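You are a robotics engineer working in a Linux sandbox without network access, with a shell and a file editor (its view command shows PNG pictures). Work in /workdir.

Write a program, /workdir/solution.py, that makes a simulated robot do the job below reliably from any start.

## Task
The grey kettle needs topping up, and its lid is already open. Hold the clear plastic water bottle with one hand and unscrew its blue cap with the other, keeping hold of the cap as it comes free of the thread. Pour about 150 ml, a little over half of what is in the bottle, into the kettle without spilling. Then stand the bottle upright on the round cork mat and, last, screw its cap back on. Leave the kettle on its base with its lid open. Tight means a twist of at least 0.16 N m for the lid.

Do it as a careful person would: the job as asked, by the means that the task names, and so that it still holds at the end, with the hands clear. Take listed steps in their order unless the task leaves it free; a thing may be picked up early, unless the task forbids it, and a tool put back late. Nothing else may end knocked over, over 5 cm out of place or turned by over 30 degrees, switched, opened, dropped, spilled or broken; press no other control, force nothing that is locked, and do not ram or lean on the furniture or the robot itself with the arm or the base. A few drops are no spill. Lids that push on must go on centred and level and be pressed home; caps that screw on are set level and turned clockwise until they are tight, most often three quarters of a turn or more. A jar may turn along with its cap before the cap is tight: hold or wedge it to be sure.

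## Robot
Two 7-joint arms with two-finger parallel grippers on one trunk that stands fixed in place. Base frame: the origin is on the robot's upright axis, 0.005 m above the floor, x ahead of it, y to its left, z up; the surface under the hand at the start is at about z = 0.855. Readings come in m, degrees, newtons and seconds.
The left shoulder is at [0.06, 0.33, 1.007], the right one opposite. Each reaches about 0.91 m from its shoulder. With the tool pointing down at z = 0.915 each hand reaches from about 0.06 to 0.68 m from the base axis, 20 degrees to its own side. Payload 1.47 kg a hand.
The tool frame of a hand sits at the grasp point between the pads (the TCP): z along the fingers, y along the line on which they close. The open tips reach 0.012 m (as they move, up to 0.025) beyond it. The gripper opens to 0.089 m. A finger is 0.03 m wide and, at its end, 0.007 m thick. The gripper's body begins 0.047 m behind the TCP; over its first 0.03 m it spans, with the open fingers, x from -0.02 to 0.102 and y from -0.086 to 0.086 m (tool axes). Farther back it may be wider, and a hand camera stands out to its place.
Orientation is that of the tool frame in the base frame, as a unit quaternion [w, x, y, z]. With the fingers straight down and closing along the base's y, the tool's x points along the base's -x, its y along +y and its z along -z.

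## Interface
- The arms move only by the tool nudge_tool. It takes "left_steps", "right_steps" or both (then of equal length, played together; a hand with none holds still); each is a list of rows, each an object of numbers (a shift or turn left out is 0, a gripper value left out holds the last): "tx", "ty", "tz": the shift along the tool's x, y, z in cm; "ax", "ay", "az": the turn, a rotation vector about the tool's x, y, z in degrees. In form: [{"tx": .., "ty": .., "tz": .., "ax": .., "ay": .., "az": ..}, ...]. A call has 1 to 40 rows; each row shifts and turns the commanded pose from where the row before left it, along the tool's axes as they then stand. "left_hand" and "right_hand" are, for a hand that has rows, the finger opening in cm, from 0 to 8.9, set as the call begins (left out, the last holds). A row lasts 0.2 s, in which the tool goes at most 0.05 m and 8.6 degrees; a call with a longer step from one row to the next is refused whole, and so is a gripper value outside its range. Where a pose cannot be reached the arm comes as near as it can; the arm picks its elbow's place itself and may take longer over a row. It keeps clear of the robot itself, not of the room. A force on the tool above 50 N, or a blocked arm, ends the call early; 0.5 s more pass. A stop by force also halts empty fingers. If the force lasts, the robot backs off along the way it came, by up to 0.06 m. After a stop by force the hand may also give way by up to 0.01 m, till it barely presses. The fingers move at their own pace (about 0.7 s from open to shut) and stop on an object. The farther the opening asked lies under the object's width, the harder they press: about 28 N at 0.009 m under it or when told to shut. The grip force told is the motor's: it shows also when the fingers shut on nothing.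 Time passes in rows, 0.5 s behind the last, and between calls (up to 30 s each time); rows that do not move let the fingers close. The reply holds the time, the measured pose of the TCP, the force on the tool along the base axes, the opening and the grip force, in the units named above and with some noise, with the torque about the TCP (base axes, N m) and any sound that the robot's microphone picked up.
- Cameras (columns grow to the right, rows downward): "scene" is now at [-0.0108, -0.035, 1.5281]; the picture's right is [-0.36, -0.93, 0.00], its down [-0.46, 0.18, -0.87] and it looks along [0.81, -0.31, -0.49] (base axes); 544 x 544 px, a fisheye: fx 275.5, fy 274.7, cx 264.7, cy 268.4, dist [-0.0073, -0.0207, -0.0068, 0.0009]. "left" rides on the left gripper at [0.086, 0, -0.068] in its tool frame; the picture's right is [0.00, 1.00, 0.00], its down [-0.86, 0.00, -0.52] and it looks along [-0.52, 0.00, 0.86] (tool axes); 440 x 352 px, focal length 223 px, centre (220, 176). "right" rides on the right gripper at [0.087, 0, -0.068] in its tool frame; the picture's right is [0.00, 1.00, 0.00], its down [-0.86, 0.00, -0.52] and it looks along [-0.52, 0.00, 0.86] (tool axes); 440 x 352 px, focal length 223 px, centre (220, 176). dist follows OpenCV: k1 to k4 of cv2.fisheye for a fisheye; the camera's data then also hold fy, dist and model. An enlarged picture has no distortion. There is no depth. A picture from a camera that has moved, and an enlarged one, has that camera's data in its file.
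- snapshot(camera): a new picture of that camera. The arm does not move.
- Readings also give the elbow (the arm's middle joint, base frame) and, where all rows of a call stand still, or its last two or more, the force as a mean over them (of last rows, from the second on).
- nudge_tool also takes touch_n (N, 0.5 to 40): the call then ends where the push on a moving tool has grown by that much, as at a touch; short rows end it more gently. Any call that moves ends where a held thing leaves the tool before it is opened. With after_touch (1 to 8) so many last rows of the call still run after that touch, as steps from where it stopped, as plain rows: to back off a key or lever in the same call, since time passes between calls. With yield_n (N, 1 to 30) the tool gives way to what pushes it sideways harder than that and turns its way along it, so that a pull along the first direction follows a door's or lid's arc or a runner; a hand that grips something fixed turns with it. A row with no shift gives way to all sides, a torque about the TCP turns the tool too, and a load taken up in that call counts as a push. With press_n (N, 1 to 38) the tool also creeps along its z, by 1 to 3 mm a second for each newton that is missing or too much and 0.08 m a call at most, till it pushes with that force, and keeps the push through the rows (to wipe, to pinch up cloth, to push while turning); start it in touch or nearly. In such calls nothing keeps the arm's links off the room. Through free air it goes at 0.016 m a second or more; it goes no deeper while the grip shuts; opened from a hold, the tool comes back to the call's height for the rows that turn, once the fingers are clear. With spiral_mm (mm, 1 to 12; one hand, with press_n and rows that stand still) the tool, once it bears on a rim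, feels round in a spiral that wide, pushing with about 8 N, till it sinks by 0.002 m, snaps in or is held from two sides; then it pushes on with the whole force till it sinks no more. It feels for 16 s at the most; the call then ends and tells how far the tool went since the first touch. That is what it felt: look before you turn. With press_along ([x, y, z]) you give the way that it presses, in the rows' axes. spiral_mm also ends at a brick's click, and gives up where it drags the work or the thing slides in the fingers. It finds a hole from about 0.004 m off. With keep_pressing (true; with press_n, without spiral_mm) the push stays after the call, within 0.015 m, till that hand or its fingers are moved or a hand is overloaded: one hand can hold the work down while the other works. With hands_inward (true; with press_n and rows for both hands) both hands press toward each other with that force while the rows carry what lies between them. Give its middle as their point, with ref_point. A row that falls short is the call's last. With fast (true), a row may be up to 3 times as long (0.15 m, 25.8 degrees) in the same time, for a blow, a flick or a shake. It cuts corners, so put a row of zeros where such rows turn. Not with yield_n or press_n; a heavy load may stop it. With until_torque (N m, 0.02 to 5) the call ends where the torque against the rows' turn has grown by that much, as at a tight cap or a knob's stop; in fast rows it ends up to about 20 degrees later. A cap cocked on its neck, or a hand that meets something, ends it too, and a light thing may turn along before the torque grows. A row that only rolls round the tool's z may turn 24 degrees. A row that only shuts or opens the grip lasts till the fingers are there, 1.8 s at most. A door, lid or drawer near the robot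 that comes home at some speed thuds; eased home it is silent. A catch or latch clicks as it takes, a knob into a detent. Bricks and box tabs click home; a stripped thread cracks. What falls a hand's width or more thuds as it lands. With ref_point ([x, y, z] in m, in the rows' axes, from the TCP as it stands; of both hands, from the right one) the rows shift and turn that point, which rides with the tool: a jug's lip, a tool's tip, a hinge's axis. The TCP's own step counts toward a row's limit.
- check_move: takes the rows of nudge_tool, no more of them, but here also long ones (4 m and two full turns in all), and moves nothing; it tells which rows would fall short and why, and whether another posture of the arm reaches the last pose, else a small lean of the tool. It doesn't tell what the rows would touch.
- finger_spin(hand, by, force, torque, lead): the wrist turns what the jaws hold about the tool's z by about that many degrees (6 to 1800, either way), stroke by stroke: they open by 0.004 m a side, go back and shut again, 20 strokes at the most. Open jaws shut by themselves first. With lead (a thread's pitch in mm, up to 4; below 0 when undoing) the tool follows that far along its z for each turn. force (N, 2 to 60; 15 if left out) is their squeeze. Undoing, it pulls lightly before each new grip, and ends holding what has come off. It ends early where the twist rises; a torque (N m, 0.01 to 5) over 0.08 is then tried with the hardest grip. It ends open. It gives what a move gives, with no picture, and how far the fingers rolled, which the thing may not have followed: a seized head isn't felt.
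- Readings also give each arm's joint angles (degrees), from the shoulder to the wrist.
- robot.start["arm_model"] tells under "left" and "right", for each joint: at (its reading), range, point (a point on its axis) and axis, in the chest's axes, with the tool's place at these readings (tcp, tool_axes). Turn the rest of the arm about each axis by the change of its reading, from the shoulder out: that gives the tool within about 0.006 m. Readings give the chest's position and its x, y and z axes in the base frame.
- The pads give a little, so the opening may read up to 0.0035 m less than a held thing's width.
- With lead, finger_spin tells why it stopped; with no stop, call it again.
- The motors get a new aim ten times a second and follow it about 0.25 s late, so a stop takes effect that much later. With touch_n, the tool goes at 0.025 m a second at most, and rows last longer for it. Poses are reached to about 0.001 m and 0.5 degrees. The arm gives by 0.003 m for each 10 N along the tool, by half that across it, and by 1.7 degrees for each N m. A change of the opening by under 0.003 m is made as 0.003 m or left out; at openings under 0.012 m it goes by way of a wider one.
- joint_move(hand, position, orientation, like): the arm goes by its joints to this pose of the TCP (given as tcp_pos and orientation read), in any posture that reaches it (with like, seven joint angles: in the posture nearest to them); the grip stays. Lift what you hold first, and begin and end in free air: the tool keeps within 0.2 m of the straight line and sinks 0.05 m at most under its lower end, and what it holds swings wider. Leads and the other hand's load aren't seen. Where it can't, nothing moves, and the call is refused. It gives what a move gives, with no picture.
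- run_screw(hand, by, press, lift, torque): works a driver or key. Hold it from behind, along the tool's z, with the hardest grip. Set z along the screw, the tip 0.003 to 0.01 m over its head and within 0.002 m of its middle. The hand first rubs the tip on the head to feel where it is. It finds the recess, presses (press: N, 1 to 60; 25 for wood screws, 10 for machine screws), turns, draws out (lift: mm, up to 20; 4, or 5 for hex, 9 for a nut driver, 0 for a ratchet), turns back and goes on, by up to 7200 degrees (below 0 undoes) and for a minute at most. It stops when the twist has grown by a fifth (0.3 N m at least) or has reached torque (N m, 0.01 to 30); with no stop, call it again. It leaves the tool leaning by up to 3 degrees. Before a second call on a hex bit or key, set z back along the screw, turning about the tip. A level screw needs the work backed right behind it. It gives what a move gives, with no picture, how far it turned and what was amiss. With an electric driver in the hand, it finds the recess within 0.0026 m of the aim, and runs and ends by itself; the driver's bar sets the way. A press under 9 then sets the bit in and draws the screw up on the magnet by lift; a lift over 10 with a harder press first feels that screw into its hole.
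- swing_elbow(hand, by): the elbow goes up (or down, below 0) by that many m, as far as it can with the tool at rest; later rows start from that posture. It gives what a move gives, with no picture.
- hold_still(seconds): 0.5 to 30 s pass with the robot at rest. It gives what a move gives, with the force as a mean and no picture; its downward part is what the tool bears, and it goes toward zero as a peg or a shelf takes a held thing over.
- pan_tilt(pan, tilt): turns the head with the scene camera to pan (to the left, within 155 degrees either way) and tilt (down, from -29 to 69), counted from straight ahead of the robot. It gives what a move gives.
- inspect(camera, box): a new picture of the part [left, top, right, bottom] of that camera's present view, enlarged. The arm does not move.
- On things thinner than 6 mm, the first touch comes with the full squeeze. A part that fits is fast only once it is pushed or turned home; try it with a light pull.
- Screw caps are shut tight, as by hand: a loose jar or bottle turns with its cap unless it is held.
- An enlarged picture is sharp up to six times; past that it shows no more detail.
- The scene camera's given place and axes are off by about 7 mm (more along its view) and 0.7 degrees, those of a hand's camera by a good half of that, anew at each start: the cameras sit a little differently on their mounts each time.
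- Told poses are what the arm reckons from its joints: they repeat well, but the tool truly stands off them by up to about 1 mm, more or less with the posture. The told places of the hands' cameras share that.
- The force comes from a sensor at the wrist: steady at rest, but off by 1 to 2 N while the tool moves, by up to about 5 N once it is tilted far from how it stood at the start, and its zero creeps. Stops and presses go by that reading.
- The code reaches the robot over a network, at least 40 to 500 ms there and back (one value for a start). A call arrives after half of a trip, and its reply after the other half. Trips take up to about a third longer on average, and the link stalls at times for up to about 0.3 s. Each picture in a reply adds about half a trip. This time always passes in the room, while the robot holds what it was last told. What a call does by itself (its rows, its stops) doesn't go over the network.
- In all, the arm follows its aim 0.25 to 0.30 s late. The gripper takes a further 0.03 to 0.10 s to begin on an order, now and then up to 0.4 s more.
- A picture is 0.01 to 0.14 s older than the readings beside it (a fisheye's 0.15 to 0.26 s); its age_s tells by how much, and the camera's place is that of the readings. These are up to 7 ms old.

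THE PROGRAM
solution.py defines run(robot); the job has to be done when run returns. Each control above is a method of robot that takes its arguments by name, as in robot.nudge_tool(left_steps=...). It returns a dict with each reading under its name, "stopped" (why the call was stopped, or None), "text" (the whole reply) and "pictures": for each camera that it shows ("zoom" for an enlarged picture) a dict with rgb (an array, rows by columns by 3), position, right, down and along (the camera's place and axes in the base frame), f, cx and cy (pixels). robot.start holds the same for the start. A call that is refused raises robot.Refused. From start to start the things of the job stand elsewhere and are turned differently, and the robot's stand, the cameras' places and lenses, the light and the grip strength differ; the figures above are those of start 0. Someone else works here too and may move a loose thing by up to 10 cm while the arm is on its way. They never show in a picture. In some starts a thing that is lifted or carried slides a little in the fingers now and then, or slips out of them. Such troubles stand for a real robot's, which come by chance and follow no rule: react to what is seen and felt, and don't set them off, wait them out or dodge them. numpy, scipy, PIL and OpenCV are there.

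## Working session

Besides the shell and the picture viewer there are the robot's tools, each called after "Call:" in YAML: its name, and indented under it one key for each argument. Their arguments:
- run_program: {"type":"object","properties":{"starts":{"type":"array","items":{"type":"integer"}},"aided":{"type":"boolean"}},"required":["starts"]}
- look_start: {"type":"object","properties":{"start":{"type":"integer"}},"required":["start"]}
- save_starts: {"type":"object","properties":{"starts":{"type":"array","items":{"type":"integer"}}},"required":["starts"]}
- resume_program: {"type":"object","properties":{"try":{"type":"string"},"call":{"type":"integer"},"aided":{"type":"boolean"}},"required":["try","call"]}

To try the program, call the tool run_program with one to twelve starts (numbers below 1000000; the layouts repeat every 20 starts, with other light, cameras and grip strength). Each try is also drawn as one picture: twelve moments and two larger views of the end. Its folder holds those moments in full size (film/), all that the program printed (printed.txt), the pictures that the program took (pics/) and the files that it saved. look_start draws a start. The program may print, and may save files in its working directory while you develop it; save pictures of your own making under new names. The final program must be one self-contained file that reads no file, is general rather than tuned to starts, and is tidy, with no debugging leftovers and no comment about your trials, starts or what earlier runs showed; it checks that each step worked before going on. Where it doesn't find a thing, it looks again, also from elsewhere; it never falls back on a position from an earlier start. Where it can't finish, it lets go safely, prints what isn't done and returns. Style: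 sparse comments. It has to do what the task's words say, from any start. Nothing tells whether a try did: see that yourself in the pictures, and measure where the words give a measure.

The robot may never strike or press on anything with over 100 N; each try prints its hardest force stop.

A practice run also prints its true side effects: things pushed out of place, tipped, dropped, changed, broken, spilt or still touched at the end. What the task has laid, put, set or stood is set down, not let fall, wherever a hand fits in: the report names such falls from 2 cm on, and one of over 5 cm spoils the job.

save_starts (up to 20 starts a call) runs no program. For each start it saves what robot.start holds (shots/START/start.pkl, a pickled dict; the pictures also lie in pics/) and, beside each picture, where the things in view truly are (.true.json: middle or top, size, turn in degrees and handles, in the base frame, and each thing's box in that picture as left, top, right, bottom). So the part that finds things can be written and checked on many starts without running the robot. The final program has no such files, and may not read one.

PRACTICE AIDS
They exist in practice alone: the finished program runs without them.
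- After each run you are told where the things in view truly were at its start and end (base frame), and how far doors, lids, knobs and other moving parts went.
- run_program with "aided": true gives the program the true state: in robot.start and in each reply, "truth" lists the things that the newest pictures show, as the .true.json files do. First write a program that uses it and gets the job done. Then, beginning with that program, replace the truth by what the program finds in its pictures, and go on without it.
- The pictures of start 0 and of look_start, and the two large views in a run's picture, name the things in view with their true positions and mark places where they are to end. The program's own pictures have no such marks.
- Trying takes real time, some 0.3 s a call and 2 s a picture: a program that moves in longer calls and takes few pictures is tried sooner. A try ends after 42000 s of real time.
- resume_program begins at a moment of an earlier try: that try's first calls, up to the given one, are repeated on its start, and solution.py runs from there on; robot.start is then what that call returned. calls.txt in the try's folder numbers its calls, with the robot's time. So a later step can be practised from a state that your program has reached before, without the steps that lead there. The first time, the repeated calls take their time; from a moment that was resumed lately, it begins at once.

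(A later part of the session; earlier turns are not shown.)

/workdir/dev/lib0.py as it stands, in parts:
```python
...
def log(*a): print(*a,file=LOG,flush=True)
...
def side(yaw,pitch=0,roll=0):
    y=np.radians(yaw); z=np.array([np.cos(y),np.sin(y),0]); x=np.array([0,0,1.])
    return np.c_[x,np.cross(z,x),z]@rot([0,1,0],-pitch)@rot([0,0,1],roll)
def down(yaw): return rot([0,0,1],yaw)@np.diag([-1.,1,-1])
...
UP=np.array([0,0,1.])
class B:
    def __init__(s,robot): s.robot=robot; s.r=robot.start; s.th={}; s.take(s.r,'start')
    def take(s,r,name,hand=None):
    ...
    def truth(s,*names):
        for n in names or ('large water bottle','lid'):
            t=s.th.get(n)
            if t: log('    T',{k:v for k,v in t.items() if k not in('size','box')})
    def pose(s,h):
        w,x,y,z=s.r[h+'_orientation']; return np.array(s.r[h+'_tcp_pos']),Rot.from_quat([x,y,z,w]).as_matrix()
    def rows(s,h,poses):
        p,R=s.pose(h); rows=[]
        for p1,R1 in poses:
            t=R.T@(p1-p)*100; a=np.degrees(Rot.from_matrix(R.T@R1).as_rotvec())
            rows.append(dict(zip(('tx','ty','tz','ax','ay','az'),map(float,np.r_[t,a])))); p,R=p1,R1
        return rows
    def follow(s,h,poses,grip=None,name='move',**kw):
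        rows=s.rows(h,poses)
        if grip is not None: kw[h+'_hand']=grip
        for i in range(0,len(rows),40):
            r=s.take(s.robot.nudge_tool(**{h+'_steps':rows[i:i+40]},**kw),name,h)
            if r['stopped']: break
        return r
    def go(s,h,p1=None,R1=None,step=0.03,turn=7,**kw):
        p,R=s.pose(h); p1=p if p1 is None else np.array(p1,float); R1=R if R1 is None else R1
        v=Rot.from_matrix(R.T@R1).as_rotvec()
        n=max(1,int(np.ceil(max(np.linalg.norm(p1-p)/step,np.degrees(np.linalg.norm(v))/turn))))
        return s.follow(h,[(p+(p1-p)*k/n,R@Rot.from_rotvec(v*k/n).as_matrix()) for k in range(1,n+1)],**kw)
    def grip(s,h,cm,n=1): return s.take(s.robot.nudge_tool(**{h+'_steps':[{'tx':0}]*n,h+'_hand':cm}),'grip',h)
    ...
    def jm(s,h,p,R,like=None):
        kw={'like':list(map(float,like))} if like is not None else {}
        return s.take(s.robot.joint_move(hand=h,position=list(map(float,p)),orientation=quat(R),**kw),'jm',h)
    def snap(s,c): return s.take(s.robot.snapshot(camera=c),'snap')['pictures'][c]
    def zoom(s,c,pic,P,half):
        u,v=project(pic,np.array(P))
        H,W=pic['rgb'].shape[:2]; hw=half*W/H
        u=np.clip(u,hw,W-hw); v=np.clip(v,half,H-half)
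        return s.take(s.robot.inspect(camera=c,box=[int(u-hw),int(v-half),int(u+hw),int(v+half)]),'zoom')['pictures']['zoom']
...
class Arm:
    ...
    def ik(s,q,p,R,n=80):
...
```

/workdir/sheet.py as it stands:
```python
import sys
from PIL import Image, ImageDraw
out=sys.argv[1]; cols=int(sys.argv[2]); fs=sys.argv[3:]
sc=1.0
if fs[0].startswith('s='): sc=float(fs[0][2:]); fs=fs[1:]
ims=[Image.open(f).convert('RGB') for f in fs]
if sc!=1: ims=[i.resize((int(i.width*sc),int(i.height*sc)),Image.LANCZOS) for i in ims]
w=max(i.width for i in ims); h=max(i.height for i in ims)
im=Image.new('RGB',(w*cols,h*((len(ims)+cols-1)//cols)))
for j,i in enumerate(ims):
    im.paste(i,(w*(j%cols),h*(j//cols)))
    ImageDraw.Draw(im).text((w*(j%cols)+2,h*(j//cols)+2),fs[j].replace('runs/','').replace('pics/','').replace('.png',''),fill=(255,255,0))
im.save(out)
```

View /workdir/pics/a.png

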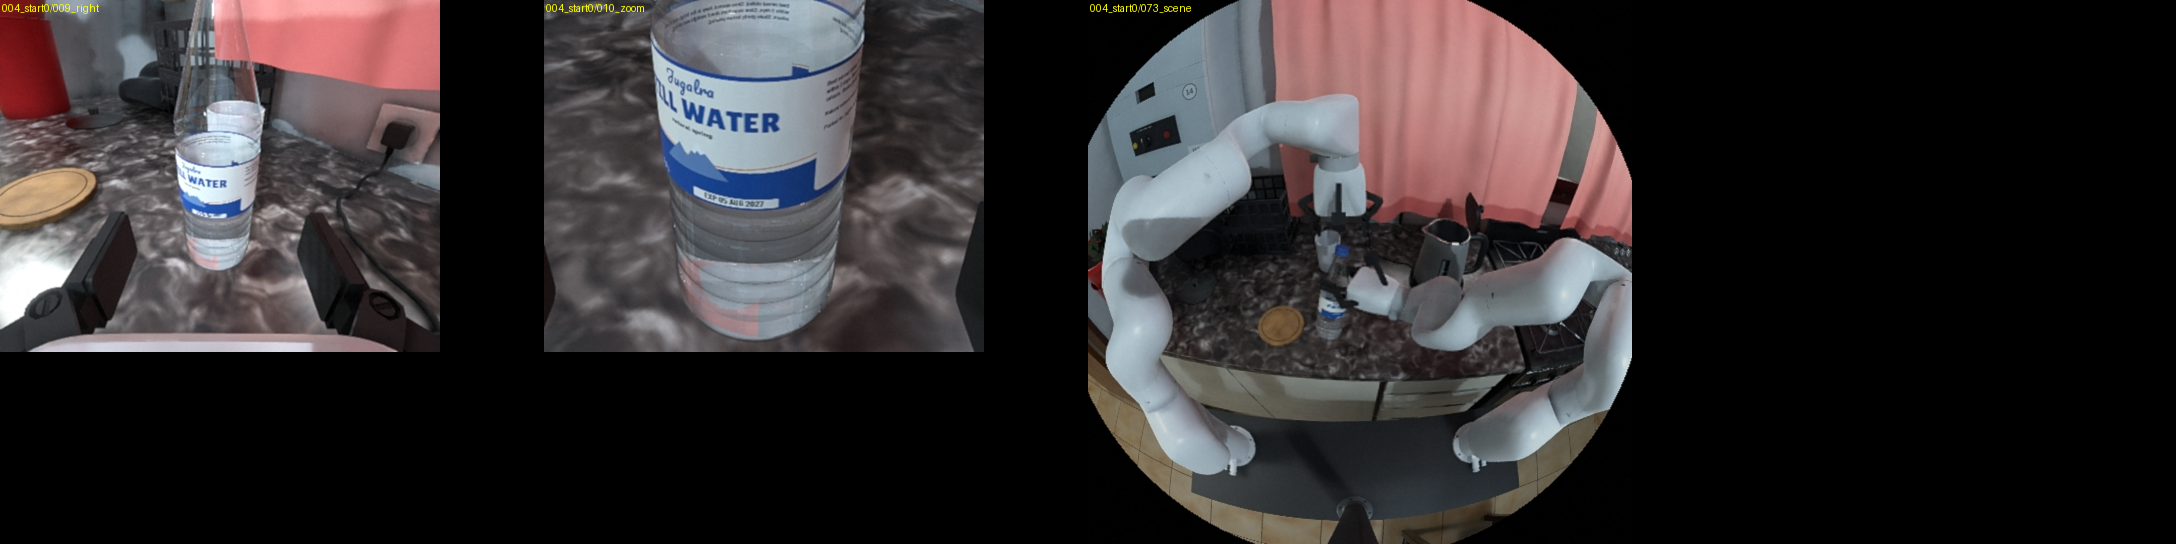

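```bash
cd /workdir; cat > dev/e1.py <<'E'
def run(robot):
    b=B(robot); A=Arm(robot.start,'right')
    b.go('left',[0.3,0.3,1.28],name='--')
    b.take(robot.pan_tilt(pan=0,tilt=45),'--')
    p=np.array([0.42,-0.08,1.25]); q,e=A.ik([10,-30,0,130,120,45,-130],p,side(65))
    b.jm('right',p,side(65),q)
    if b.r['right_joint angles'][4]<0: return
    def w(t=2):
        r=b.take(robot.hold_still(seconds=t),'--','right'); return r['right_mean force'][2]
    b.go('right',p,side(65,0,70),name='--')
    log('still',[w() for i in range(20)])
    o=[]
    for i in range(10):
        b.go('right',p,side(65,0,85),name='--'); b.go('right',p,side(65,0,70),name='--'); o.append((w(),w()))
    log('moves',o,b.r['time_s'])
    b.go('right',p,side(65),name='--')
    b.snap('scene')
    for k in range(2):
        bot=np.array(b.th['large water bottle']['centre']); z0=b.th['large water bottle']['foot_top_z'][0]
        yaw=np.degrees(np.arctan2(bot[1]+.33,bot[0]-.06))+20
        R=side(yaw); g=np.array([bot[0],bot[1],z0+0.10]); pre=g-0.1*R[:,2]
        if k==0: b.go('right',pre+0.25*UP,R,name='--')
        b.go('right',pre,R); b.truth('large water bottle')
    b.go('right',g,R,step=0.015); b.truth('large water bottle')
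    log('empty',w())
    b.grip('right',5.6); b.truth('large water bottle')
    for h in (0.02,0.04,0.06,0.09,0.12):
        b.go('right',g+h*UP,R,step=0.01); b.truth('large water bottle'); log('w',w())
        if b.r['right_contact_force'][2]>-1.5: break
E
cat dev/lib0.py dev/e1.py > solution.py
```

```text
(no output)
```

Call:
run_program:
  starts: [0,4,7]
  aided: true

```text
start 0: the program ran to its end; ended at 166 s after 82 calls; force stops 0; side effects: big water bottle is still touched; picture: runs/005_start0/film.png
truly, at the start (base frame, m): large water bottle middle [0.549, -0.025, 0.98], turned -75.0 degrees; kettle middle [0.565, -0.309, 0.969], turned -93.0 degrees; cork trivet middle [0.407, 0.201, 0.861], turned -28.0 degrees; kettle lid middle [0.565, -0.331, 1.127], turned to 82.0 degrees (shut 0.0, open 82.0); lid middle [0.549, -0.025, 1.102], turned -75.0 degrees; left curtain middle [0.702, -0.248, 1.474], its own corners [[0.71, 0.186, 1.028], [0.664, -0.685, 1.023], [0.682, -0.689, 1.926], [0.726, 0.174, 1.926]], 5% lying open; kettle switch middle [0.467, -0.327, 0.893], turned to 0.0 degrees (shut 0.0, open 14.0)
truly, at the end (base frame, m): large water bottle middle [0.551, -0.025, 1.1], turned -76.0 degrees; kettle middle [0.565, -0.309, 0.969], turned -93.0 degrees; cork trivet middle [0.407, 0.201, 0.861], turned -28.0 degrees; lid middle [0.551, -0.026, 1.222], turned -76.0 degrees; plastic beaker middle [0.655, 0.07, 0.915], turned -93.0 degrees; kettle base cord middle [0.74, -0.112, 0.861]; kettle lid middle [0.565, -0.331, 1.127], turned to 82.0 degrees (shut 0.0, open 82.0); kettle base middle [0.567, -0.278, 0.867], turned -93.0 degrees; kettle switch middle [0.467, -0.327, 0.893], turned to 0.0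 degrees (shut 0.0, open 14.0); seedling crate middle [0.812, 0.331, 1.031], turned -93.0 degrees
truly, parts that move: kettle lid turns from 0 (shut) to 82 (open) degrees: 82 at the start, 82 to 82 on the way, 82 at the end; kettle switch turns from 0 (shut) to 14 (open) degrees: 0 at the start, 0 to 0 on the way, 0 at the end; kitchen top drawer slides from 0 (shut) to 384 (open) mm: 0 at the start, 0 to 0 on the way, 0 at the end; kitchen third drawer slides from 0 (shut) to 384 (open) mm: 0 at the start, 0 to 0 on the way, 0 at the end

start 4: the program ran to its end; ended at 171 s after 82 calls; force stops 0; side effects: big water bottle is still touched; picture: runs/005_start4/film.png
truly, at the start (base frame, m): large water bottle middle [0.422, -0.032, 0.994], turned -53.0 degrees; kettle middle [0.658, -0.17, 0.983], turned -87.0 degrees; cork trivet middle [0.416, 0.214, 0.875], turned 126.0 degrees; lid middle [0.422, -0.032, 1.116], turned -53.0 degrees; kettle lid middle [0.66, -0.192, 1.141], turned to 82.0 degrees (shut 0.0, open 82.0)
truly, at the end (base frame, m): large water bottle middle [0.422, -0.032, 1.113], turned -53.0 degrees; kettle middle [0.658, -0.17, 0.983], turned -87.0 degrees; cork trivet middle [0.416, 0.214, 0.875], turned 126.0 degrees; lid middle [0.423, -0.031, 1.235], turned -53.0 degrees; kettle switch middle [0.563, -0.199, 0.907], turned to 0.0 degrees (shut 0.0, open 14.0); kettle lid middle [0.66, -0.192, 1.141], turned to 82.0 degrees (shut 0.0, open 82.0); kettle base middle [0.657, -0.139, 0.88], turned -87.0 degrees; kitchen top drawer middle [0.544, -0.17, 0.728], slid to 0.0 (shut 0.0, open 0.384)
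truly, parts that move: kettle lid turns from 0 (shut) to 82 (open) degrees: 82 at the start, 82 to 82 on the way, 82 at the end; kettle switch turns from 0 (shut) to 14 (open) degrees: 0 at the start, 0 to 0 on the way, 0 at the end; kitchen top drawer slides from 0 (shut) to 384 (open) mm: 0 at the start, 0 to 0 on the way, 0 at the end; cooker front left knob turns from 0 (shut) to 160 (open) degrees: 0 at the start, 0 to 0 on the way, 0 at the end; kitchen third drawer slides from 0 (shut) to 384 (open) mm: 0 at the start, 0 to 0 on the way, 0 at the end

start 7: the program ran to its end; ended at 194 s after 82 calls; force stops 0; side effects: big water bottle is still touched; picture: runs/005_start7/film.png
truly, at the start (base frame, m): large water bottle middle [0.342, 0.015, 0.991], turned 92.0 degrees; kettle middle [0.577, -0.262, 0.979], turned -91.0 degrees; cork trivet middle [0.418, 0.292, 0.872], turned -60.0 degrees; lid middle [0.342, 0.015, 1.113], turned 92.0 degrees; kettle lid middle [0.577, -0.284, 1.138], turned to 82.0 degrees (shut 0.0, open 82.0)
truly, at the end (base frame, m): large water bottle middle [0.344, 0.019, 1.107], turned 92.0 degrees; kettle middle [0.577, -0.262, 0.979], turned -91.0 degrees; cork trivet middle [0.418, 0.292, 0.872], turned -60.0 degrees; lid middle [0.345, 0.02, 1.229], turned 92.0 degrees; kettle switch middle [0.48, -0.284, 0.904], turned to 0.0 degrees (shut 0.0, open 14.0); kettle lid middle [0.577, -0.284, 1.138], turned to 82.0 degrees (shut 0.0, open 82.0); kettle base middle [0.577, -0.231, 0.877], turned -91.0 degrees; plastic beaker middle [0.738, 0.118, 0.926], turned -91.0 degrees
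truly, parts that move: kettle lid turns from 0 (shut) to 82 (open) degrees: 82 at the start, 82 to 82 on the way, 82 at the end; kettle switch turns from 0 (shut) to 14 (open) degrees: 0 at the start, 0 to 0 on the way, 0 at the end; kitchen top drawer slides from 0 (shut) to 384 (open) mm: 0 at the start, 0 to 0 on the way, 0 at the end
```

```bash
cd /workdir; for d in $(ls -d runs/* | tail -3); do echo $d; grep -v '^--' $d/log.txt | tail -n +4 | sed -e "s/'name': 'large water bottle', //" -e 's/ M \[[^]]*\]//'; done
```

```text
runs/005_start0
still [0.62, 0.65, 0.6, 0.6, 0.57, 0.56, 0.53, 0.49, 0.57, 0.55, 0.56, 0.61, 0.61, 0.59, 0.61, 0.64, 0.63, 0.6, 0.56, 0.59]
moves [(0.72, 0.76), (1.1, 1.08), (1.12, 1.13), (0.92, 0.9), (0.93, 0.94), (0.87, 0.9), (0.8, 0.77), (0.64, 0.68), (0.88, 0.93), (0.93, 0.92)] 134.3
move right t 140.7 [0.4875, -0.1036, 0.955] F [-0.7, -0.1, 1.0] None o 0.0887 0.0 q [8, -2, 2, 156, 135, 71, -162] 
    T {'centre': [0.549, -0.025, 0.98], 'yaw': -75.0, 'tilt': 0, 'foot_top_z': [0.855, 1.105]}
move right t 141.5 [0.4874, -0.1034, 0.9554] F [-1.0, 0.2, 1.0] None o 0.0887 0.1 q [8, -2, 2, 156, 135, 71, -162] 
    T {'centre': [0.549, -0.025, 0.98], 'yaw': -75.0, 'tilt': 0, 'foot_top_z': [0.855, 1.105]}
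move right t 143.5 [0.549, -0.0253, 0.9543] F [-1.1, 0.3, 0.9] None o 0.0887 0.1 q [14, 10, 8, 140, 145, 64, -165] 
    T {'centre': [0.549, -0.025, 0.98], 'yaw': -75.0, 'tilt': 0, 'foot_top_z': [0.855, 1.105]}
empty 0.89
grip right t 147.0 [0.5485, -0.0256, 0.9548] F [-2.2, 0.2, 1.6] [-1.73, 0.14, 1.35] o 0.0667 28.3 q [14, 10, 8, 140, 145, 64, -165] 
    T {'centre': [0.55, -0.025, 0.98], 'yaw': -76.0, 'tilt': 0, 'foot_top_z': [0.855, 1.105]}
move right t 148.2 [0.5493, -0.0247, 0.9746] F [-0.9, 0.1, -3.1] None o 0.0667 27.8 q [14, 7, 8, 139, 145, 61, -162] 
    T {'centre': [0.551, -0.024, 1.0], 'yaw': -76.0, 'tilt': 0, 'foot_top_z': [0.875, 1.125]}
w -2.99
move right t 151.9 [0.5485, -0.024, 0.9954] F [-0.7, 0.1, -3.2] None o 0.0667 27.8 q [14, 4, 8, 139, 144, 58, -160] 
    T {'centre': [0.55, -0.024, 1.021], 'yaw': -75.0, 'tilt': 0, 'foot_top_z': [0.896, 1.146]}
w -3.11
move right t 155.7 [0.55, -0.0251, 1.0154] F [-0.6, 0.1, -3.3] None o 0.0667 28.1 q [14, 2, 8, 138, 143, 56, -157] 
    T {'centre': [0.551, -0.025, 1.041], 'yaw': -75.0, 'tilt': 0, 'foot_top_z': [0.916, 1.166]}
w -3.25
move right t 159.6 [0.5479, -0.0249, 1.0454] F [-1.2, 0.1, -3.5] None o 0.0667 28.0 q [14, -2, 9, 138, 142, 52, -154] 
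    T {'centre': [0.55, -0.025, 1.071], 'yaw': -75.0, 'tilt': 0, 'foot_top_z': [0.945, 1.196]}
w -3.32
move right t 163.6 [0.5491, -0.0247, 1.0743] F [-0.9, 0.2, -3.2] None o 0.0667 28.1 q [14, -6, 9, 136, 140, 48, -150] 
    T {'centre': [0.551, -0.024, 1.1], 'yaw': -75.0, 'tilt': 0, 'foot_top_z': [0.974, 1.225]}
w -3.23
runs/005_start4
still [0.25, 0.25, 0.24, 0.23, 0.2, 0.21, 0.18, 0.2, 0.19, 0.21, 0.24, 0.24, 0.21, 0.2, 0.18, 0.18, 0.19, 0.22, 0.22, 0.27]
moves [(0.44, 0.43), (0.29, 0.3), (0.43, 0.44), (0.61, 0.6), (0.32, 0.28), (0.0, -0.01), (0.32, 0.34), (0.31, 0.31), (0.19, 0.19), (-0.14, -0.18)] 138.5
move right t 145.0 [0.3713, -0.1184, 0.97] F [0.1, 0.0, 0.3] None o 0.0889 0.0 q [12, -26, -6, 176, 121, 70, -156] 
    T {'centre': [0.422, -0.032, 0.994], 'yaw': -53.0, 'tilt': 0, 'foot_top_z': [0.869, 1.119]}
move right t 145.9 [0.3698, -0.1176, 0.9688] F [-0.2, 0.3, 0.3] None o 0.0889 0.1 q [12, -27, -6, 176, 122, 70, -155] 
    T {'centre': [0.422, -0.032, 0.994], 'yaw': -53.0, 'tilt': 0, 'foot_top_z': [0.869, 1.119]}
move right t 147.9 [0.4223, -0.0316, 0.9692] F [-0.2, -0.3, 0.1] None o 0.0889 0.1 q [21, -9, 3, 160, 141, 67, -162] 
    T {'centre': [0.422, -0.032, 0.994], 'yaw': -53.0, 'tilt': 0, 'foot_top_z': [0.869, 1.119]}
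empty 0.38
grip right t 151.6 [0.4225, -0.0316, 0.9696] F [0.0, -0.6, 0.9] [-0.08, -0.22, 0.65] o 0.0668 27.6 q [21, -9, 3, 160, 141, 67, -162] 
    T {'centre': [0.422, -0.032, 0.994], 'yaw': -53.0, 'tilt': 0, 'foot_top_z': [0.869, 1.119]}
move right t 152.7 [0.4214, -0.0322, 0.9888] F [-0.1, 0.1, -3.9] None o 0.0668 28.1 q [21, -14, 4, 160, 140, 64, -159] 
    T {'centre': [0.421, -0.032, 1.013], 'yaw': -53.0, 'tilt': 0, 'foot_top_z': [0.888, 1.138]}
w -3.78
move right t 156.5 [0.4226, -0.0318, 1.0097] F [0.1, 0.0, -3.9] None o 0.0668 27.5 q [21, -17, 4, 160, 140, 60, -156] 
    T {'centre': [0.422, -0.032, 1.034], 'yaw': -53.0, 'tilt': 0, 'foot_top_z': [0.909, 1.159]}
w -4.16
move right t 160.2 [0.4222, -0.0325, 1.0292] F [0.2, 0.1, -4.0] None o 0.0668 27.7 q [22, -21, 4, 159, 138, 57, -153] 
    T {'centre': [0.422, -0.032, 1.053], 'yaw': -53.0, 'tilt': 0, 'foot_top_z': [0.928, 1.179]}
w -4.16
move right t 164.4 [0.4214, -0.032, 1.0595] F [0.0, 0.5, -4.3] None o 0.0668 27.9 q [22, -26, 6, 158, 138, 52, -147] 
    T {'centre': [0.422, -0.032, 1.084], 'yaw': -54.0, 'tilt': 0, 'foot_top_z': [0.958, 1.209]}
w -4.19
move right t 168.2 [0.4223, -0.0314, 1.0899] F [-0.1, 0.0, -4.2] None o 0.0668 28.1 q [24, -29, 4, 155, 134, 47, -143] 
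    T {'centre': [0.422, -0.031, 1.114], 'yaw': -53.0, 'tilt': 0, 'foot_top_z': [0.989, 1.239]}
w -4.01
runs/005_start7
still [0.11, 0.08, 0.05, -0.02, -0.05, -0.07, -0.07, -0.06, -0.07, -0.08, -0.1, -0.17, -0.21, -0.25, -0.28, -0.3, -0.28, -0.3, -0.27, -0.3]
moves [(-0.36, -0.35), (-0.46, -0.44), (-0.23, -0.26), (-0.17, -0.18), (-0.29, -0.31), (-0.22, -0.19), (-0.2, -0.19), (-0.15, -0.16), (-0.3, -0.33), (-0.2, -0.23)] 153.7
move right t 163.9 [0.3099, -0.0805, 0.9654] F [-1.9, -1.3, -0.4] None o 0.0887 0.0 q [97, -72, -124, 179, -67, -31, -53] 
    T {'centre': [0.342, 0.015, 0.991], 'yaw': 92.0, 'tilt': 0, 'foot_top_z': [0.866, 1.116]}
move right t 165.0 [0.309, -0.0793, 0.9668] F [-1.5, -1.3, -0.3] None o 0.0887 0.0 q [97, -72, -123, 179, -67, -30, -51] 
    T {'centre': [0.342, 0.015, 0.991], 'yaw': 92.0, 'tilt': 0, 'foot_top_z': [0.866, 1.116]}
move right t 167.6 [0.3356, 0.015, 0.9686] F [-1.8, -1.2, -0.2] None o 0.0887 0.0 q [133, -73, -110, 168, -34, -53, -63] stopped in row 7 (right hand): the arm was blocked; the commanded pose is now the measured one
     ['the right forearm leant on something, up to 40 N', 'stops so far: 1', 'stopped in row 7 (right hand): the arm was blocked; the commanded pose is now the measured one']
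    T {'centre': [0.342, 0.015, 0.991], 'yaw': 92.0, 'tilt': 0, 'foot_top_z': [0.866, 1.116]}
     ['the right forearm leant on something, up to 17 N', 'stops so far: 1']
empty -0.19
grip right t 171.9 [0.3341, 0.0155, 0.97] F [-1.7, -1.2, -0.3] [-1.59, -1.32, -0.16] o 0.0664 27.9 q [133, -73, -110, 168, -34, -52, -63] 
     ['the right forearm leant on something, up to 31 N', 'hardest press of base, trunk or arm so far: 31 N', 'stops so far: 1']
    T {'centre': [0.336, 0.02, 0.991], 'yaw': 93.0, 'tilt': 0, 'foot_top_z': [0.866, 1.116]}
move right t 173.2 [0.3448, 0.014, 0.9829] F [-2.1, -1.1, -4.4] None o 0.0664 28.0 q [133, -70, -106, 168, -29, -54, -61] 
     ['the right forearm leant on something, up to 28 N', 'hardest press of base, trunk or arm so far: 31 N', 'stops so far: 1']
    T {'centre': [0.347, 0.018, 1.004], 'yaw': 91.0, 'tilt': 1, 'foot_top_z': [0.878, 1.13]}
     ['hardest press of base, trunk or arm so far: 31 N', 'stops so far: 1']
w -4.25
move right t 177.6 [0.3424, 0.0155, 1.0062] F [-1.7, -1.2, -4.4] None o 0.0664 27.5 q [130, -66, -100, 169, -26, -52, -58] 
     ['hardest press of base, trunk or arm so far: 31 N', 'stops so far: 1']
    T {'centre': [0.344, 0.02, 1.027], 'yaw': 92.0, 'tilt': 1, 'foot_top_z': [0.902, 1.153]}
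     ['hardest press of base, trunk or arm so far: 31 N', 'stops so far: 1']
w -4.51
move right t 181.9 [0.3419, 0.0151, 1.0263] F [-1.2, -1.2, -4.2] None o 0.0664 28.0 q [127, -64, -94, 169, -23, -49, -55] 
     ['hardest press of base, trunk or arm so far: 31 N', 'stops so far: 1']
    T {'centre': [0.344, 0.02, 1.048], 'yaw': 92.0, 'tilt': 1, 'foot_top_z': [0.922, 1.173]}
     ['hardest press of base, trunk or arm so far: 31 N', 'stops so far: 1']
w -4.36
move right t 186.5 [0.342, 0.0149, 1.0561] F [-1.5, -1.4, -4.4] None o 0.0664 28.2 q [122, -61, -85, 169, -19, -46, -50] 
     ['hardest press of base, trunk or arm so far: 31 N', 'stops so far: 1']
    T {'centre': [0.344, 0.019, 1.077], 'yaw': 92.0, 'tilt': 1, 'foot_top_z': [0.952, 1.203]}
     ['hardest press of base, trunk or arm so far: 31 N', 'stops so far: 1']
w -4.32
move right t 191.0 [0.342, 0.0148, 1.0865] F [-1.7, -1.2, -4.4] None o 0.0664 27.9 q [117, -58, -76, 168, -15, -43, -46] 
     ['hardest press of base, trunk or arm so far: 31 N', 'stops so far: 1']
    T {'centre': [0.344, 0.019, 1.108], 'yaw': 92.0, 'tilt': 1, 'foot_top_z': [0.982, 1.233]}
     ['hardest press of base, trunk or arm so far: 31 N', 'stops so far: 1']
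w -4.49
```

```bash
cd /workdir; cat > dev/e1.py <<'E'
def run(robot):
    b=B(robot); A=Arm(robot.start,'right')
    b.go('left',[0.3,0.3,1.28],name='--')
    b.take(robot.pan_tilt(pan=0,tilt=45),'--')
    p=np.array([0.42,-0.08,1.25]); q,e=A.ik([10,-30,0,130,120,45,-130],p,side(65))
    b.jm('right',p,side(65),q)
    bot=np.array(b.th['large water bottle']['centre']); z0=b.th['large water bottle']['foot_top_z'][0]
    yaw=np.degrees(np.arctan2(bot[1]+.33,bot[0]-.06))+30
    R=side(yaw); g=np.array([bot[0],bot[1],z0+0.10]); pre=g-0.06*R[:,2]
    b.go('right',pre+0.28*UP,R,name='--')
    b.go('right',pre+0.12*UP,R,name='--')
    rp=b.snap('right'); b.zoom('right',rp,b.th['lid']['centre'],60)
    b.go('right',pre,R)
    b.go('right',g,R,step=0.015)
    b.grip('right',5.6); b.truth()
    cap=np.array(b.th['lid']['centre']); top=b.th['lid']['foot_top_z'][1]
    b.go('left',[cap[0],cap[1],1.22],down(0),grip=5.0,name='--')
    b.go('left',[cap[0],cap[1],top+0.03],down(0),name='--')
    b.go('left',[cap[0],cap[1],top+0.011],down(0),step=0.005)
    lp=b.snap('left'); b.zoom('left',lp,cap,60)
    b.grip('left',2.0); b.truth()
    b.zoom('left',lp,cap,60)
    sc=b.snap('scene'); b.zoom('scene',sc,cap,40)
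    for i in range(14):
        b.take(robot.nudge_tool(left_steps=[{'az':-2 if i<2 else -12}]*2),'turn','left'); b.truth('lid')
    b.truth()
    b.zoom('left',lp,cap,60)
E
cat dev/lib0.py dev/e1.py > solution.py
```

```text
(no output)
```

Call:
run_program:
  starts: [4]
  aided: true

```text
start 4: the program ran to its end; ended at 36 s after 34 calls; force stops 0; side effects: big water bottle is still touched; big water bottle/cap is still touched; picture: runs/006_start4/film.png
truly, at the start (base frame, m): large water bottle middle [0.422, -0.032, 0.994], turned -53.0 degrees; kettle middle [0.658, -0.17, 0.983], turned -87.0 degrees; cork trivet middle [0.416, 0.214, 0.875], turned 126.0 degrees; lid middle [0.422, -0.032, 1.116], turned -53.0 degrees; kettle lid middle [0.66, -0.192, 1.141], turned to 82.0 degrees (shut 0.0, open 82.0)
truly, at the end (base frame, m): large water bottle middle [0.422, -0.032, 0.994], turned -53.0 degrees; kettle middle [0.658, -0.17, 0.983], turned -87.0 degrees; cork trivet middle [0.416, 0.214, 0.875], turned 126.0 degrees; lid middle [0.422, -0.032, 1.119], turned -117.0 degrees; kettle switch middle [0.563, -0.199, 0.907], turned to 0.0 degrees (shut 0.0, open 14.0); kettle base middle [0.657, -0.139, 0.88], turned -87.0 degrees; kettle lid middle [0.66, -0.192, 1.141], turned to 82.0 degrees (shut 0.0, open 82.0); kitchen top drawer middle [0.544, -0.17, 0.728], slid to 0.0 (shut 0.0, open 0.384); kettle base cord middle [0.812, 0.044, 0.875]; kitchen third drawer middle [0.542, -0.17, 0.568], slid to 0.0 (shut 0.0, open 0.384)
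truly, parts that move: kettle lid turns from 0 (shut) to 82 (open) degrees: 82 at the start, 82 to 82 on the way, 82 at the end; kettle switch turns from 0 (shut) to 14 (open) degrees: 0 at the start, 0 to 0 on the way, 0 at the end; kitchen top drawer slides from 0 (shut) to 384 (open) mm: 0 at the start, 0 to 0 on the way, 0 at the end; cooker front left knob turns from 0 (shut) to 160 (open) degrees: 0 at the start, 0 to 0 on the way, 0 at the end; kitchen third drawer slides from 0 (shut) to 384 (open) mm: 0 at the start, 0 to 0 on the way, 0 at the end
```

```bash
cd /workdir; d=$(ls -d runs/* | tail -1); grep -v '^--' $d/log.txt | tail -n +4; tail -1 $d/calls.txt; python3 sheet.py pics/a.png 4 $(ls $d/pics/*.png | tail -n +4)
```

```text
move right t 10.7 [0.4011, -0.0882, 0.9688] F [-0.1, 0.1, 0.1] None M [-0.01, 0.01, -0.01] o 0.0889 0.1 q [17, -11, -11, 163, 113, 76, -155] 
move right t 12.2 [0.422, -0.0317, 0.969] F [0.1, -0.2, 0.1] None M [0.01, -0.01, 0.02] o 0.0889 0.0 q [22, -5, -5, 156, 124, 73, -157] 
grip right t 13.3 [0.4222, -0.0322, 0.9691] F [0.3, -0.4, 1.1] [0.28, -0.2, 0.54] M [0.02, 0.01, 0.02] o 0.0672 28.4 q [22, -4, -5, 156, 124, 73, -157] 
    T {'name': 'large water bottle', 'centre': [0.422, -0.032, 0.994], 'yaw': -53.0, 'tilt': 0, 'foot_top_z': [0.869, 1.119]}
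    T {'name': 'lid', 'centre': [0.422, -0.032, 1.116], 'yaw': -53.0, 'tilt': 0, 'foot_top_z': [1.109, 1.122]}
move left t 19.2 [0.4218, -0.0323, 1.1324] F [0.2, 0.2, 0.2] None M [-0.04, 0.02, 0.0] o 0.05 0.1 q [51, 9, -7, 79, 1, 92, -136] 
grip left t 20.8 [0.4219, -0.0321, 1.1328] F [-0.2, 1.7, 0.7] [-0.03, 0.96, 0.47] M [-0.01, 0.0, -0.01] o 0.0311 28.1 q [51, 9, -7, 79, 1, 92, -136] 
    T {'name': 'large water bottle', 'centre': [0.422, -0.032, 0.994], 'yaw': -53.0, 'tilt': 0, 'foot_top_z': [0.869, 1.119]}
    T {'name': 'lid', 'centre': [0.422, -0.032, 1.116], 'yaw': -53.0, 'tilt': 0, 'foot_top_z': [1.109, 1.122]}
turn left t 22.3 [0.4217, -0.0324, 1.1329] F [0.1, 1.7, 0.8] None M [0.11, 0.04, -0.27] o 0.0311 27.6 q [51, 9, -7, 78, 1, 93, -132] 
    T {'name': 'lid', 'centre': [0.422, -0.032, 1.116], 'yaw': -50.0, 'tilt': 0, 'foot_top_z': [1.109, 1.122]}
turn left t 23.4 [0.4221, -0.0323, 1.1329] F [-1.0, 1.4, 0.3] None M [0.05, 0.08, -0.27] o 0.0311 27.7 q [51, 9, -7, 78, 1, 93, -128] 
    T {'name': 'lid', 'centre': [0.422, -0.032, 1.116], 'yaw': -46.0, 'tilt': 0, 'foot_top_z': [1.109, 1.122]}
turn left t 24.4 [0.422, -0.0321, 1.1331] F [-0.5, 1.6, 0.3] None M [0.0, 0.06, -0.02] o 0.0311 28.1 q [52, 9, -8, 78, 1, 93, -104] 
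    T {'name': 'lid', 'centre': [0.422, -0.032, 1.116], 'yaw': -21.0, 'tilt': 0, 'foot_top_z': [1.11, 1.123]}
turn left t 25.5 [0.4219, -0.0322, 1.1333] F [0.4, 0.4, 2.2] None M [0.01, 0.02, 0.0] o 0.0311 27.9 q [52, 9, -9, 79, 2, 92, -80] 
    T {'name': 'lid', 'centre': [0.422, -0.032, 1.116], 'yaw': 2.0, 'tilt': 0, 'foot_top_z': [1.11, 1.123]}
turn left t 26.6 [0.4222, -0.0322, 1.1336] F [0.0, 0.3, 2.7] None M [0.0, 0.01, -0.02] o 0.0311 27.6 q [53, 9, -10, 79, 2, 92, -56] 
    T {'name': 'lid', 'centre': [0.422, -0.032, 1.117], 'yaw': 26.0, 'tilt': 0, 'foot_top_z': [1.11, 1.123]}
turn left t 27.6 [0.4226, -0.0323, 1.134] F [-0.7, 0.7, 2.5] None M [-0.02, -0.01, -0.04] o 0.0311 28.1 q [54, 9, -10, 79, 2, 92, -32] 
    T {'name': 'lid', 'centre': [0.422, -0.032, 1.117], 'yaw': 51.0, 'tilt': 0, 'foot_top_z': [1.11, 1.123]}
turn left t 28.7 [0.4222, -0.0321, 1.1344] F [1.3, 0.3, 2.8] None M [-0.09, -0.04, -0.04] o 0.0311 27.7 q [62, 9, -19, 79, 3, 92, -9] 
    T {'name': 'lid', 'centre': [0.422, -0.032, 1.117], 'yaw': 74.0, 'tilt': 0, 'foot_top_z': [1.111, 1.124]}
turn left t 29.7 [0.4228, -0.0319, 1.1344] F [1.0, 0.7, 4.2] None M [-0.04, -0.09, -0.04] o 0.0311 28.1 q [62, 9, -20, 78, 4, 92, 15] 
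    T {'name': 'lid', 'centre': [0.422, -0.032, 1.117], 'yaw': 99.0, 'tilt': 0, 'foot_top_z': [1.111, 1.124]}
turn left t 30.8 [0.4227, -0.0316, 1.1346] F [0.9, 1.4, 4.6] None M [0.03, 0.06, -0.03] o 0.0311 27.1 q [63, 9, -21, 79, 3, 92, 39] 
    T {'name': 'lid', 'centre': [0.422, -0.032, 1.118], 'yaw': 123.0, 'tilt': 0, 'foot_top_z': [1.111, 1.124]}
turn left t 31.8 [0.4225, -0.0315, 1.1349] F [1.2, 1.8, 4.2] None M [0.03, 0.03, -0.03] o 0.0311 27.4 q [64, 9, -22, 79, 4, 92, 62] 
    T {'name': 'lid', 'centre': [0.422, -0.032, 1.118], 'yaw': 147.0, 'tilt': 0, 'foot_top_z': [1.112, 1.125]}
turn left t 32.8 [0.4224, -0.0316, 1.1353] F [0.4, 1.6, 5.0] None M [0.06, 0.03, -0.03] o 0.0311 27.9 q [64, 9, -22, 79, 4, 92, 86] 
    T {'name': 'lid', 'centre': [0.422, -0.032, 1.118], 'yaw': 171.0, 'tilt': 0, 'foot_top_z': [1.112, 1.125]}
turn left t 33.9 [0.4227, -0.0319, 1.1357] F [-0.5, 2.3, 5.2] None M [0.08, -0.09, -0.03] o 0.0311 27.8 q [65, 10, -24, 78, 4, 93, 110] 
    T {'name': 'lid', 'centre': [0.422, -0.032, 1.119], 'yaw': -165.0, 'tilt': 0, 'foot_top_z': [1.112, 1.125]}
turn left t 34.9 [0.4225, -0.0318, 1.1359] F [-0.8, 1.9, 5.3] None M [0.06, -0.02, 0.0] o 0.0311 27.6 q [66, 10, -24, 78, 4, 93, 134] 
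    T {'name': 'lid', 'centre': [0.422, -0.032, 1.119], 'yaw': -141.0, 'tilt': 0, 'foot_top_z': [1.112, 1.125]}
turn left t 36.0 [0.4221, -0.0319, 1.1359] F [-0.6, 2.0, 5.3] None M [0.02, -0.02, 0.0] o 0.0311 28.5 q [67, 10, -26, 78, 4, 93, 158] 
    T {'name': 'lid', 'centre': [0.422, -0.032, 1.119], 'yaw': -117.0, 'tilt': 0, 'foot_top_z': [1.112, 1.125]}
    T {'name': 'large water bottle', 'centre': [0.422, -0.032, 0.994], 'yaw': -53.0, 'tilt': 0, 'foot_top_z': [0.869, 1.119]}
    T {'name': 'lid', 'centre': [0.422, -0.032, 1.119], 'yaw': -117.0, 'tilt': 0, 'foot_top_z': [1.112, 1.125]}
34 36.1 s inspect
```

View /workdir/pics/a.png

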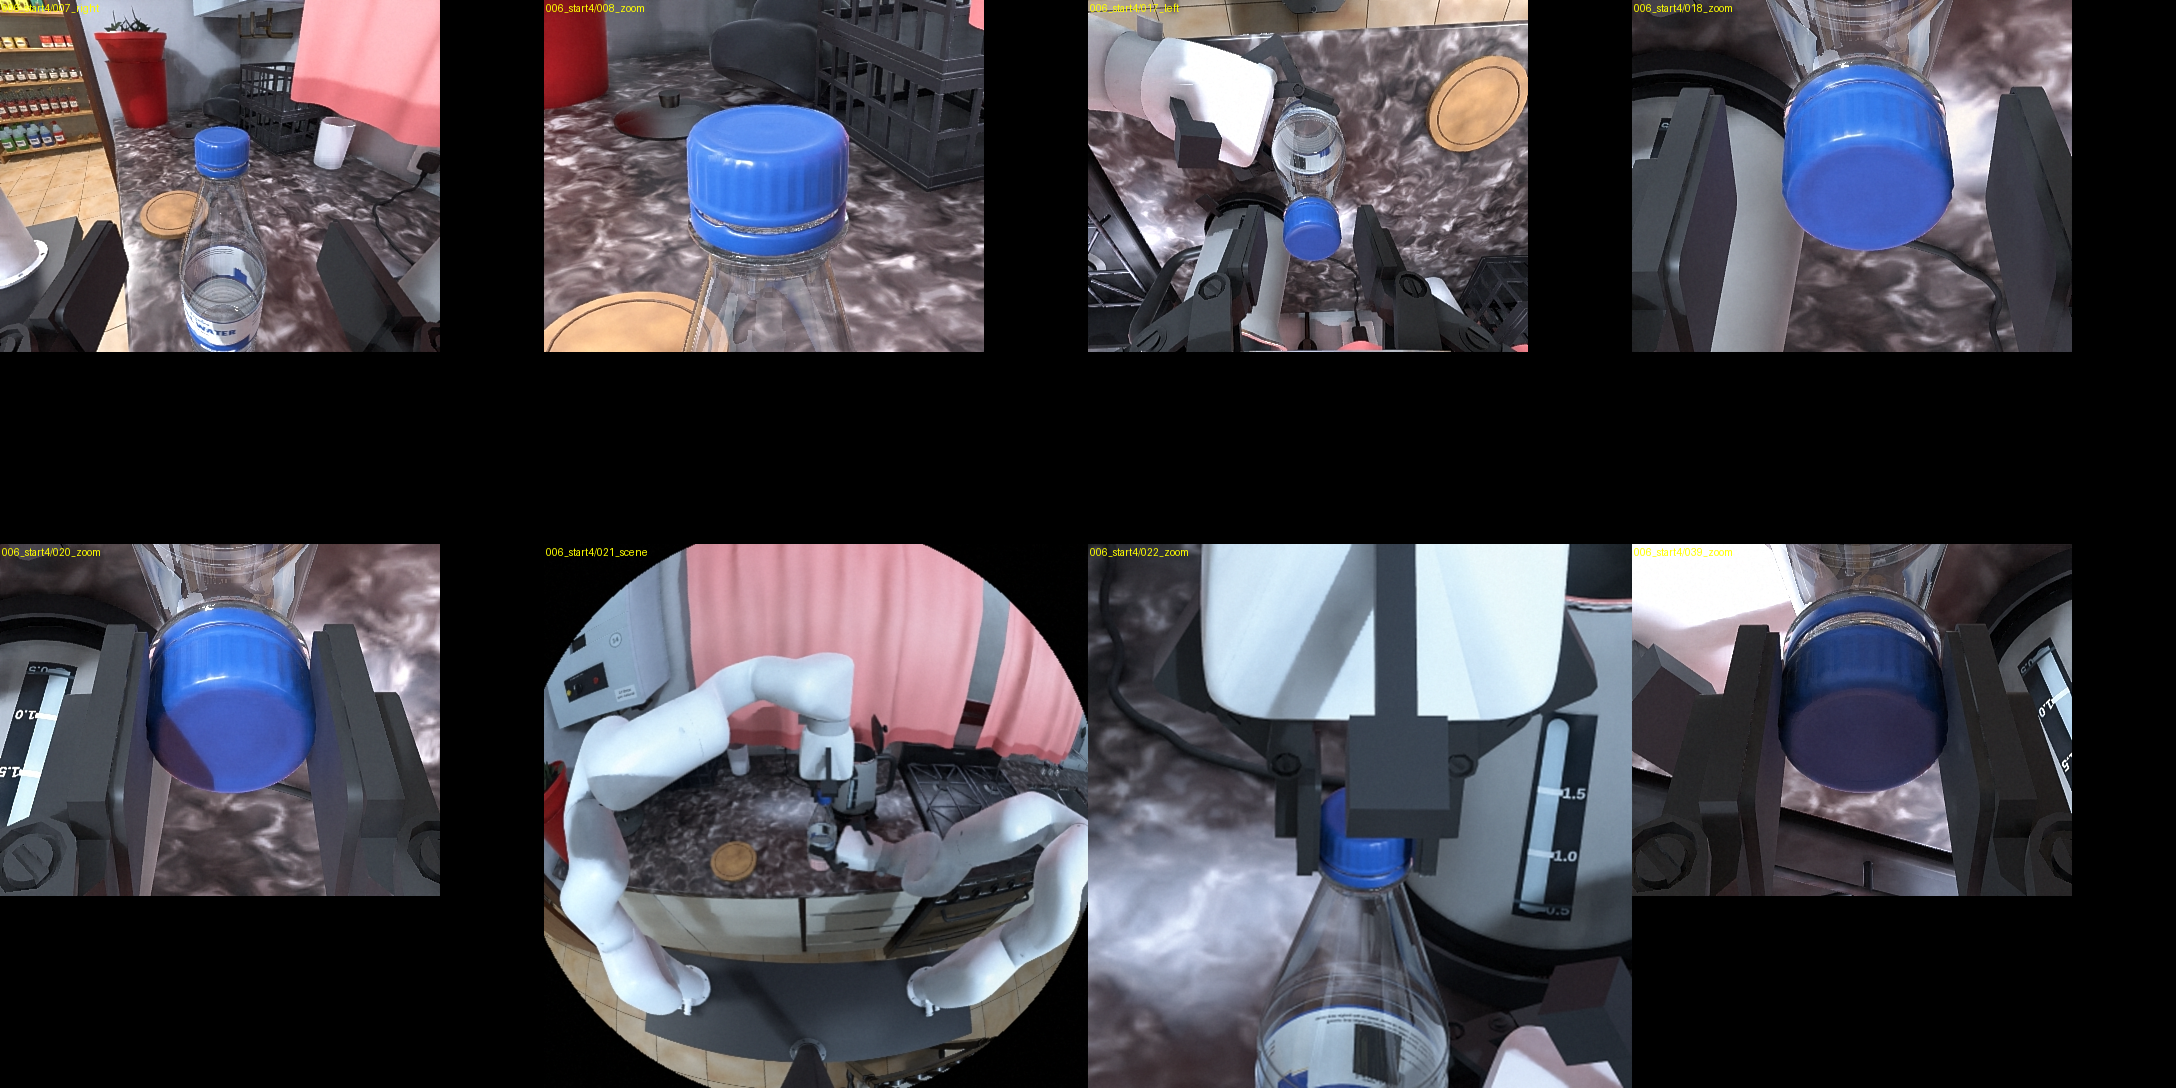

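```bash
cd /workdir; cat > dev/e2.py <<'E'
def run(robot):
    b=B(robot)
    b.snap('scene')
    def pull():
        p,R=b.pose('left')
        r=b.go('left',p+0.004*UP,R,step=0.001,name='pull'); b.truth()
        free=r['left_contact_force'][2]>-1.5
        if not free: b.go('left',p,R,step=0.002,name='--')
        return free
    if not pull():
        b.grip('left',4.5)
        b.take(robot.nudge_tool(left_steps=[{'az':24}]*13),'back','left'); b.truth('lid')
        b.grip('left',2.0)
        for i in range(6):
            b.take(robot.nudge_tool(left_steps=[{'az':-8,'tz':-0.0078}]*6),'turn','left'); b.truth('lid')
            if pull(): break
    p,R=b.pose('left')
    b.go('left',p+0.02*UP,R,step=0.002,touch_n=3); b.truth()
    lp=b.snap('left'); b.zoom('left',lp,p-0.015*UP,60)
    sc=b.snap('scene'); b.zoom('scene',sc,p-0.02*UP,40)
E
cat dev/lib0.py dev/e2.py > solution.py
```

```text
(no output)
```

Call:
resume_program:
  try: "runs/006_start4"
  call: 34
  aided: true

```text
start 4: the program ran to its end; ended at 42 s after 7 calls; force stops 0; side effects: big water bottle is still touched; big water bottle/cap is still touched; picture: runs/007_start4/film.png
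truly, at the start (base frame, m): large water bottle middle [0.422, -0.032, 0.994], turned -53.0 degrees; kettle middle [0.658, -0.17, 0.983], turned -87.0 degrees; cork trivet middle [0.416, 0.214, 0.875], turned 126.0 degrees; lid middle [0.422, -0.032, 1.116], turned -53.0 degrees; kettle lid middle [0.66, -0.192, 1.141], turned to 82.0 degrees (shut 0.0, open 82.0)
truly, at the end (base frame, m): large water bottle middle [0.422, -0.032, 0.994], turned -53.0 degrees; kettle middle [0.658, -0.17, 0.983], turned -87.0 degrees; cork trivet middle [0.416, 0.214, 0.875], turned 126.0 degrees; lid middle [0.422, -0.033, 1.14], turned -117.0 degrees; kettle switch middle [0.563, -0.199, 0.907], turned to 0.0 degrees (shut 0.0, open 14.0); kettle base middle [0.657, -0.139, 0.88], turned -87.0 degrees; kettle lid middle [0.66, -0.192, 1.141], turned to 82.0 degrees (shut 0.0, open 82.0); kitchen top drawer middle [0.544, -0.17, 0.728], slid to 0.0 (shut 0.0, open 0.384); kettle base cord middle [0.812, 0.044, 0.875]; kitchen third drawer middle [0.542, -0.17, 0.568], slid to 0.0 (shut 0.0, open 0.384)
truly, parts that move: kettle lid turns from 0 (shut) to 82 (open) degrees: 82 at the start, 82 to 82 on the way, 82 at the end; kettle switch turns from 0 (shut) to 14 (open) degrees: 0 at the start, 0 to 0 on the way, 0 at the end; kitchen top drawer slides from 0 (shut) to 384 (open) mm: 0 at the start, 0 to 0 on the way, 0 at the end; cooker front left knob turns from 0 (shut) to 160 (open) degrees: 0 at the start, 0 to 0 on the way, 0 at the end; kitchen third drawer slides from 0 (shut) to 384 (open) mm: 0 at the start, 0 to 0 on the way, 0 at the end
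```

```bash
cd /workdir; d=$(ls -d runs/* | tail -1); grep -v '^--' $d/log.txt | sed -e "s/'name': //" -e "s/large water //"; tail -1 $d/calls.txt; python3 sheet.py pics/a.png 4 $(ls $d/pics/*zoom.png | tail -n 2)
```

```text
start left t 36.1 [0.4221, -0.0319, 1.1358] F [0.0, 1.5, 5.0] None M [0.07, -0.05, 0.01] o 0.0311 27.9 q [67, 10, -26, 78, 4, 93, 158] 
start right t 36.1 [0.4218, -0.0326, 0.9691] F [0.2, -0.7, 0.5] None M [0.08, 0.02, 0.03] o 0.0672 28.1 q [22, -5, -5, 156, 124, 73, -157] 
     ['2.93 times; it has an f, cx and cy of its own']
pull left t 38.0 [0.4221, -0.0317, 1.1363] F [-0.1, 1.5, -0.2] None M [0.01, 0.01, 0.0] o 0.0311 27.8 q [67, 10, -25, 78, 4, 93, 158] 
    T {'bottle', 'centre': [0.422, -0.032, 0.994], 'yaw': -53.0, 'tilt': 0, 'foot_top_z': [0.869, 1.119]}
    T {'lid', 'centre': [0.422, -0.032, 1.119], 'yaw': -117.0, 'tilt': 0, 'foot_top_z': [1.113, 1.126]}
move left t 41.0 [0.4224, -0.0326, 1.1567] F [0.2, 0.1, -0.2] None M [-0.02, 0.02, 0.01] o 0.0311 27.6 q [66, 12, -25, 72, 5, 97, 158] 
    T {'bottle', 'centre': [0.422, -0.032, 0.994], 'yaw': -53.0, 'tilt': 0, 'foot_top_z': [0.869, 1.119]}
    T {'lid', 'centre': [0.422, -0.033, 1.14], 'yaw': -117.0, 'tilt': 0, 'foot_top_z': [1.133, 1.146]}
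41 41.6 s inspect
```

```bash
cd /workdir; python3 - <<'E'
s=open('dev/lib0.py').read()
s=s.replace("s.th={}; s.take(s.r,'start')","s.th={}; s.take(s.r,'start'); s.cmd={h:s.pose(h) for h in('left','right')}")
s=s.replace("p,R=s.pose(h); rows=[]","p,R=s.cmd[h]; rows=[]")
s=s.replace("            if r['stopped']: break\n        return r","            if r['stopped']: break\n        s.cmd[h]=s.pose(h) if r['stopped'] else poses[-1]\n        return r")
s=s.replace("p,R=s.pose(h); p1=p","p,R=s.cmd[h]; p1=p")
s=s.replace("        return s.take(s.robot.joint_move","        s.cmd[h]=(np.array(p,float),R)\n        return s.take(s.robot.joint_move")
open('dev/lib0.py','w').write(s)
E
cat > dev/e2.py <<'E'
def run(robot):
    b=B(robot)
    sc=b.snap('scene')
    p,R=b.pose('left')
    b.go('left',p+0.06*UP,R,name='--'); b.go('left',[0.42,0.25,1.25],R,name='--')
    K=np.array([0.657,-0.139,1.081]); yaw=54
    d=np.array([np.sin(np.radians(yaw)),-np.cos(np.radians(yaw)),0])
    def pose(t):
        R=side(yaw,0,t)
        m=K-d*np.interp(t,[0,60],[0.15,0.015])+UP*np.interp(t,[0,60,85],[0.06,0.075,0.045])
        return m-0.15*R[:,0],R
    p,R=b.pose('right')
    b.go('right',p+0.02*UP,R,step=0.01); b.truth()
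    b.go('right',*pose(0),step=0.02); b.truth()
    b.follow('right',[pose(t) for t in range(4,61,4)]); b.truth()
    def w(t=1):
        r=b.take(robot.hold_still(seconds=t),'--','right'); return r['right_mean force'][2]
    w0=w()
    for t in list(range(62,80,3))+list(range(80,104,2)):
        b.follow('right',[pose(t)],name='--'); f=b.r['right_contact_force'][2]
        if t in(74,80,84,88,92): b.zoom('scene',sc,K-0.09*d,62)
        ws=[w() for i in range(4)]
        log(t,b.r['time_s'],f,ws,b.r['right_moment'],b.th['large water bottle']['tilt'])
        if ws[-1]-w0>1.7: break
    b.follow('right',[pose(t) for t in np.linspace(t,0,25)[1:]]); b.truth()
    b.zoom('scene',sc,K-0.15*d-0.1*UP,62)
E
cat dev/lib0.py dev/e2.py > solution.py
```

```text
(no output)
```

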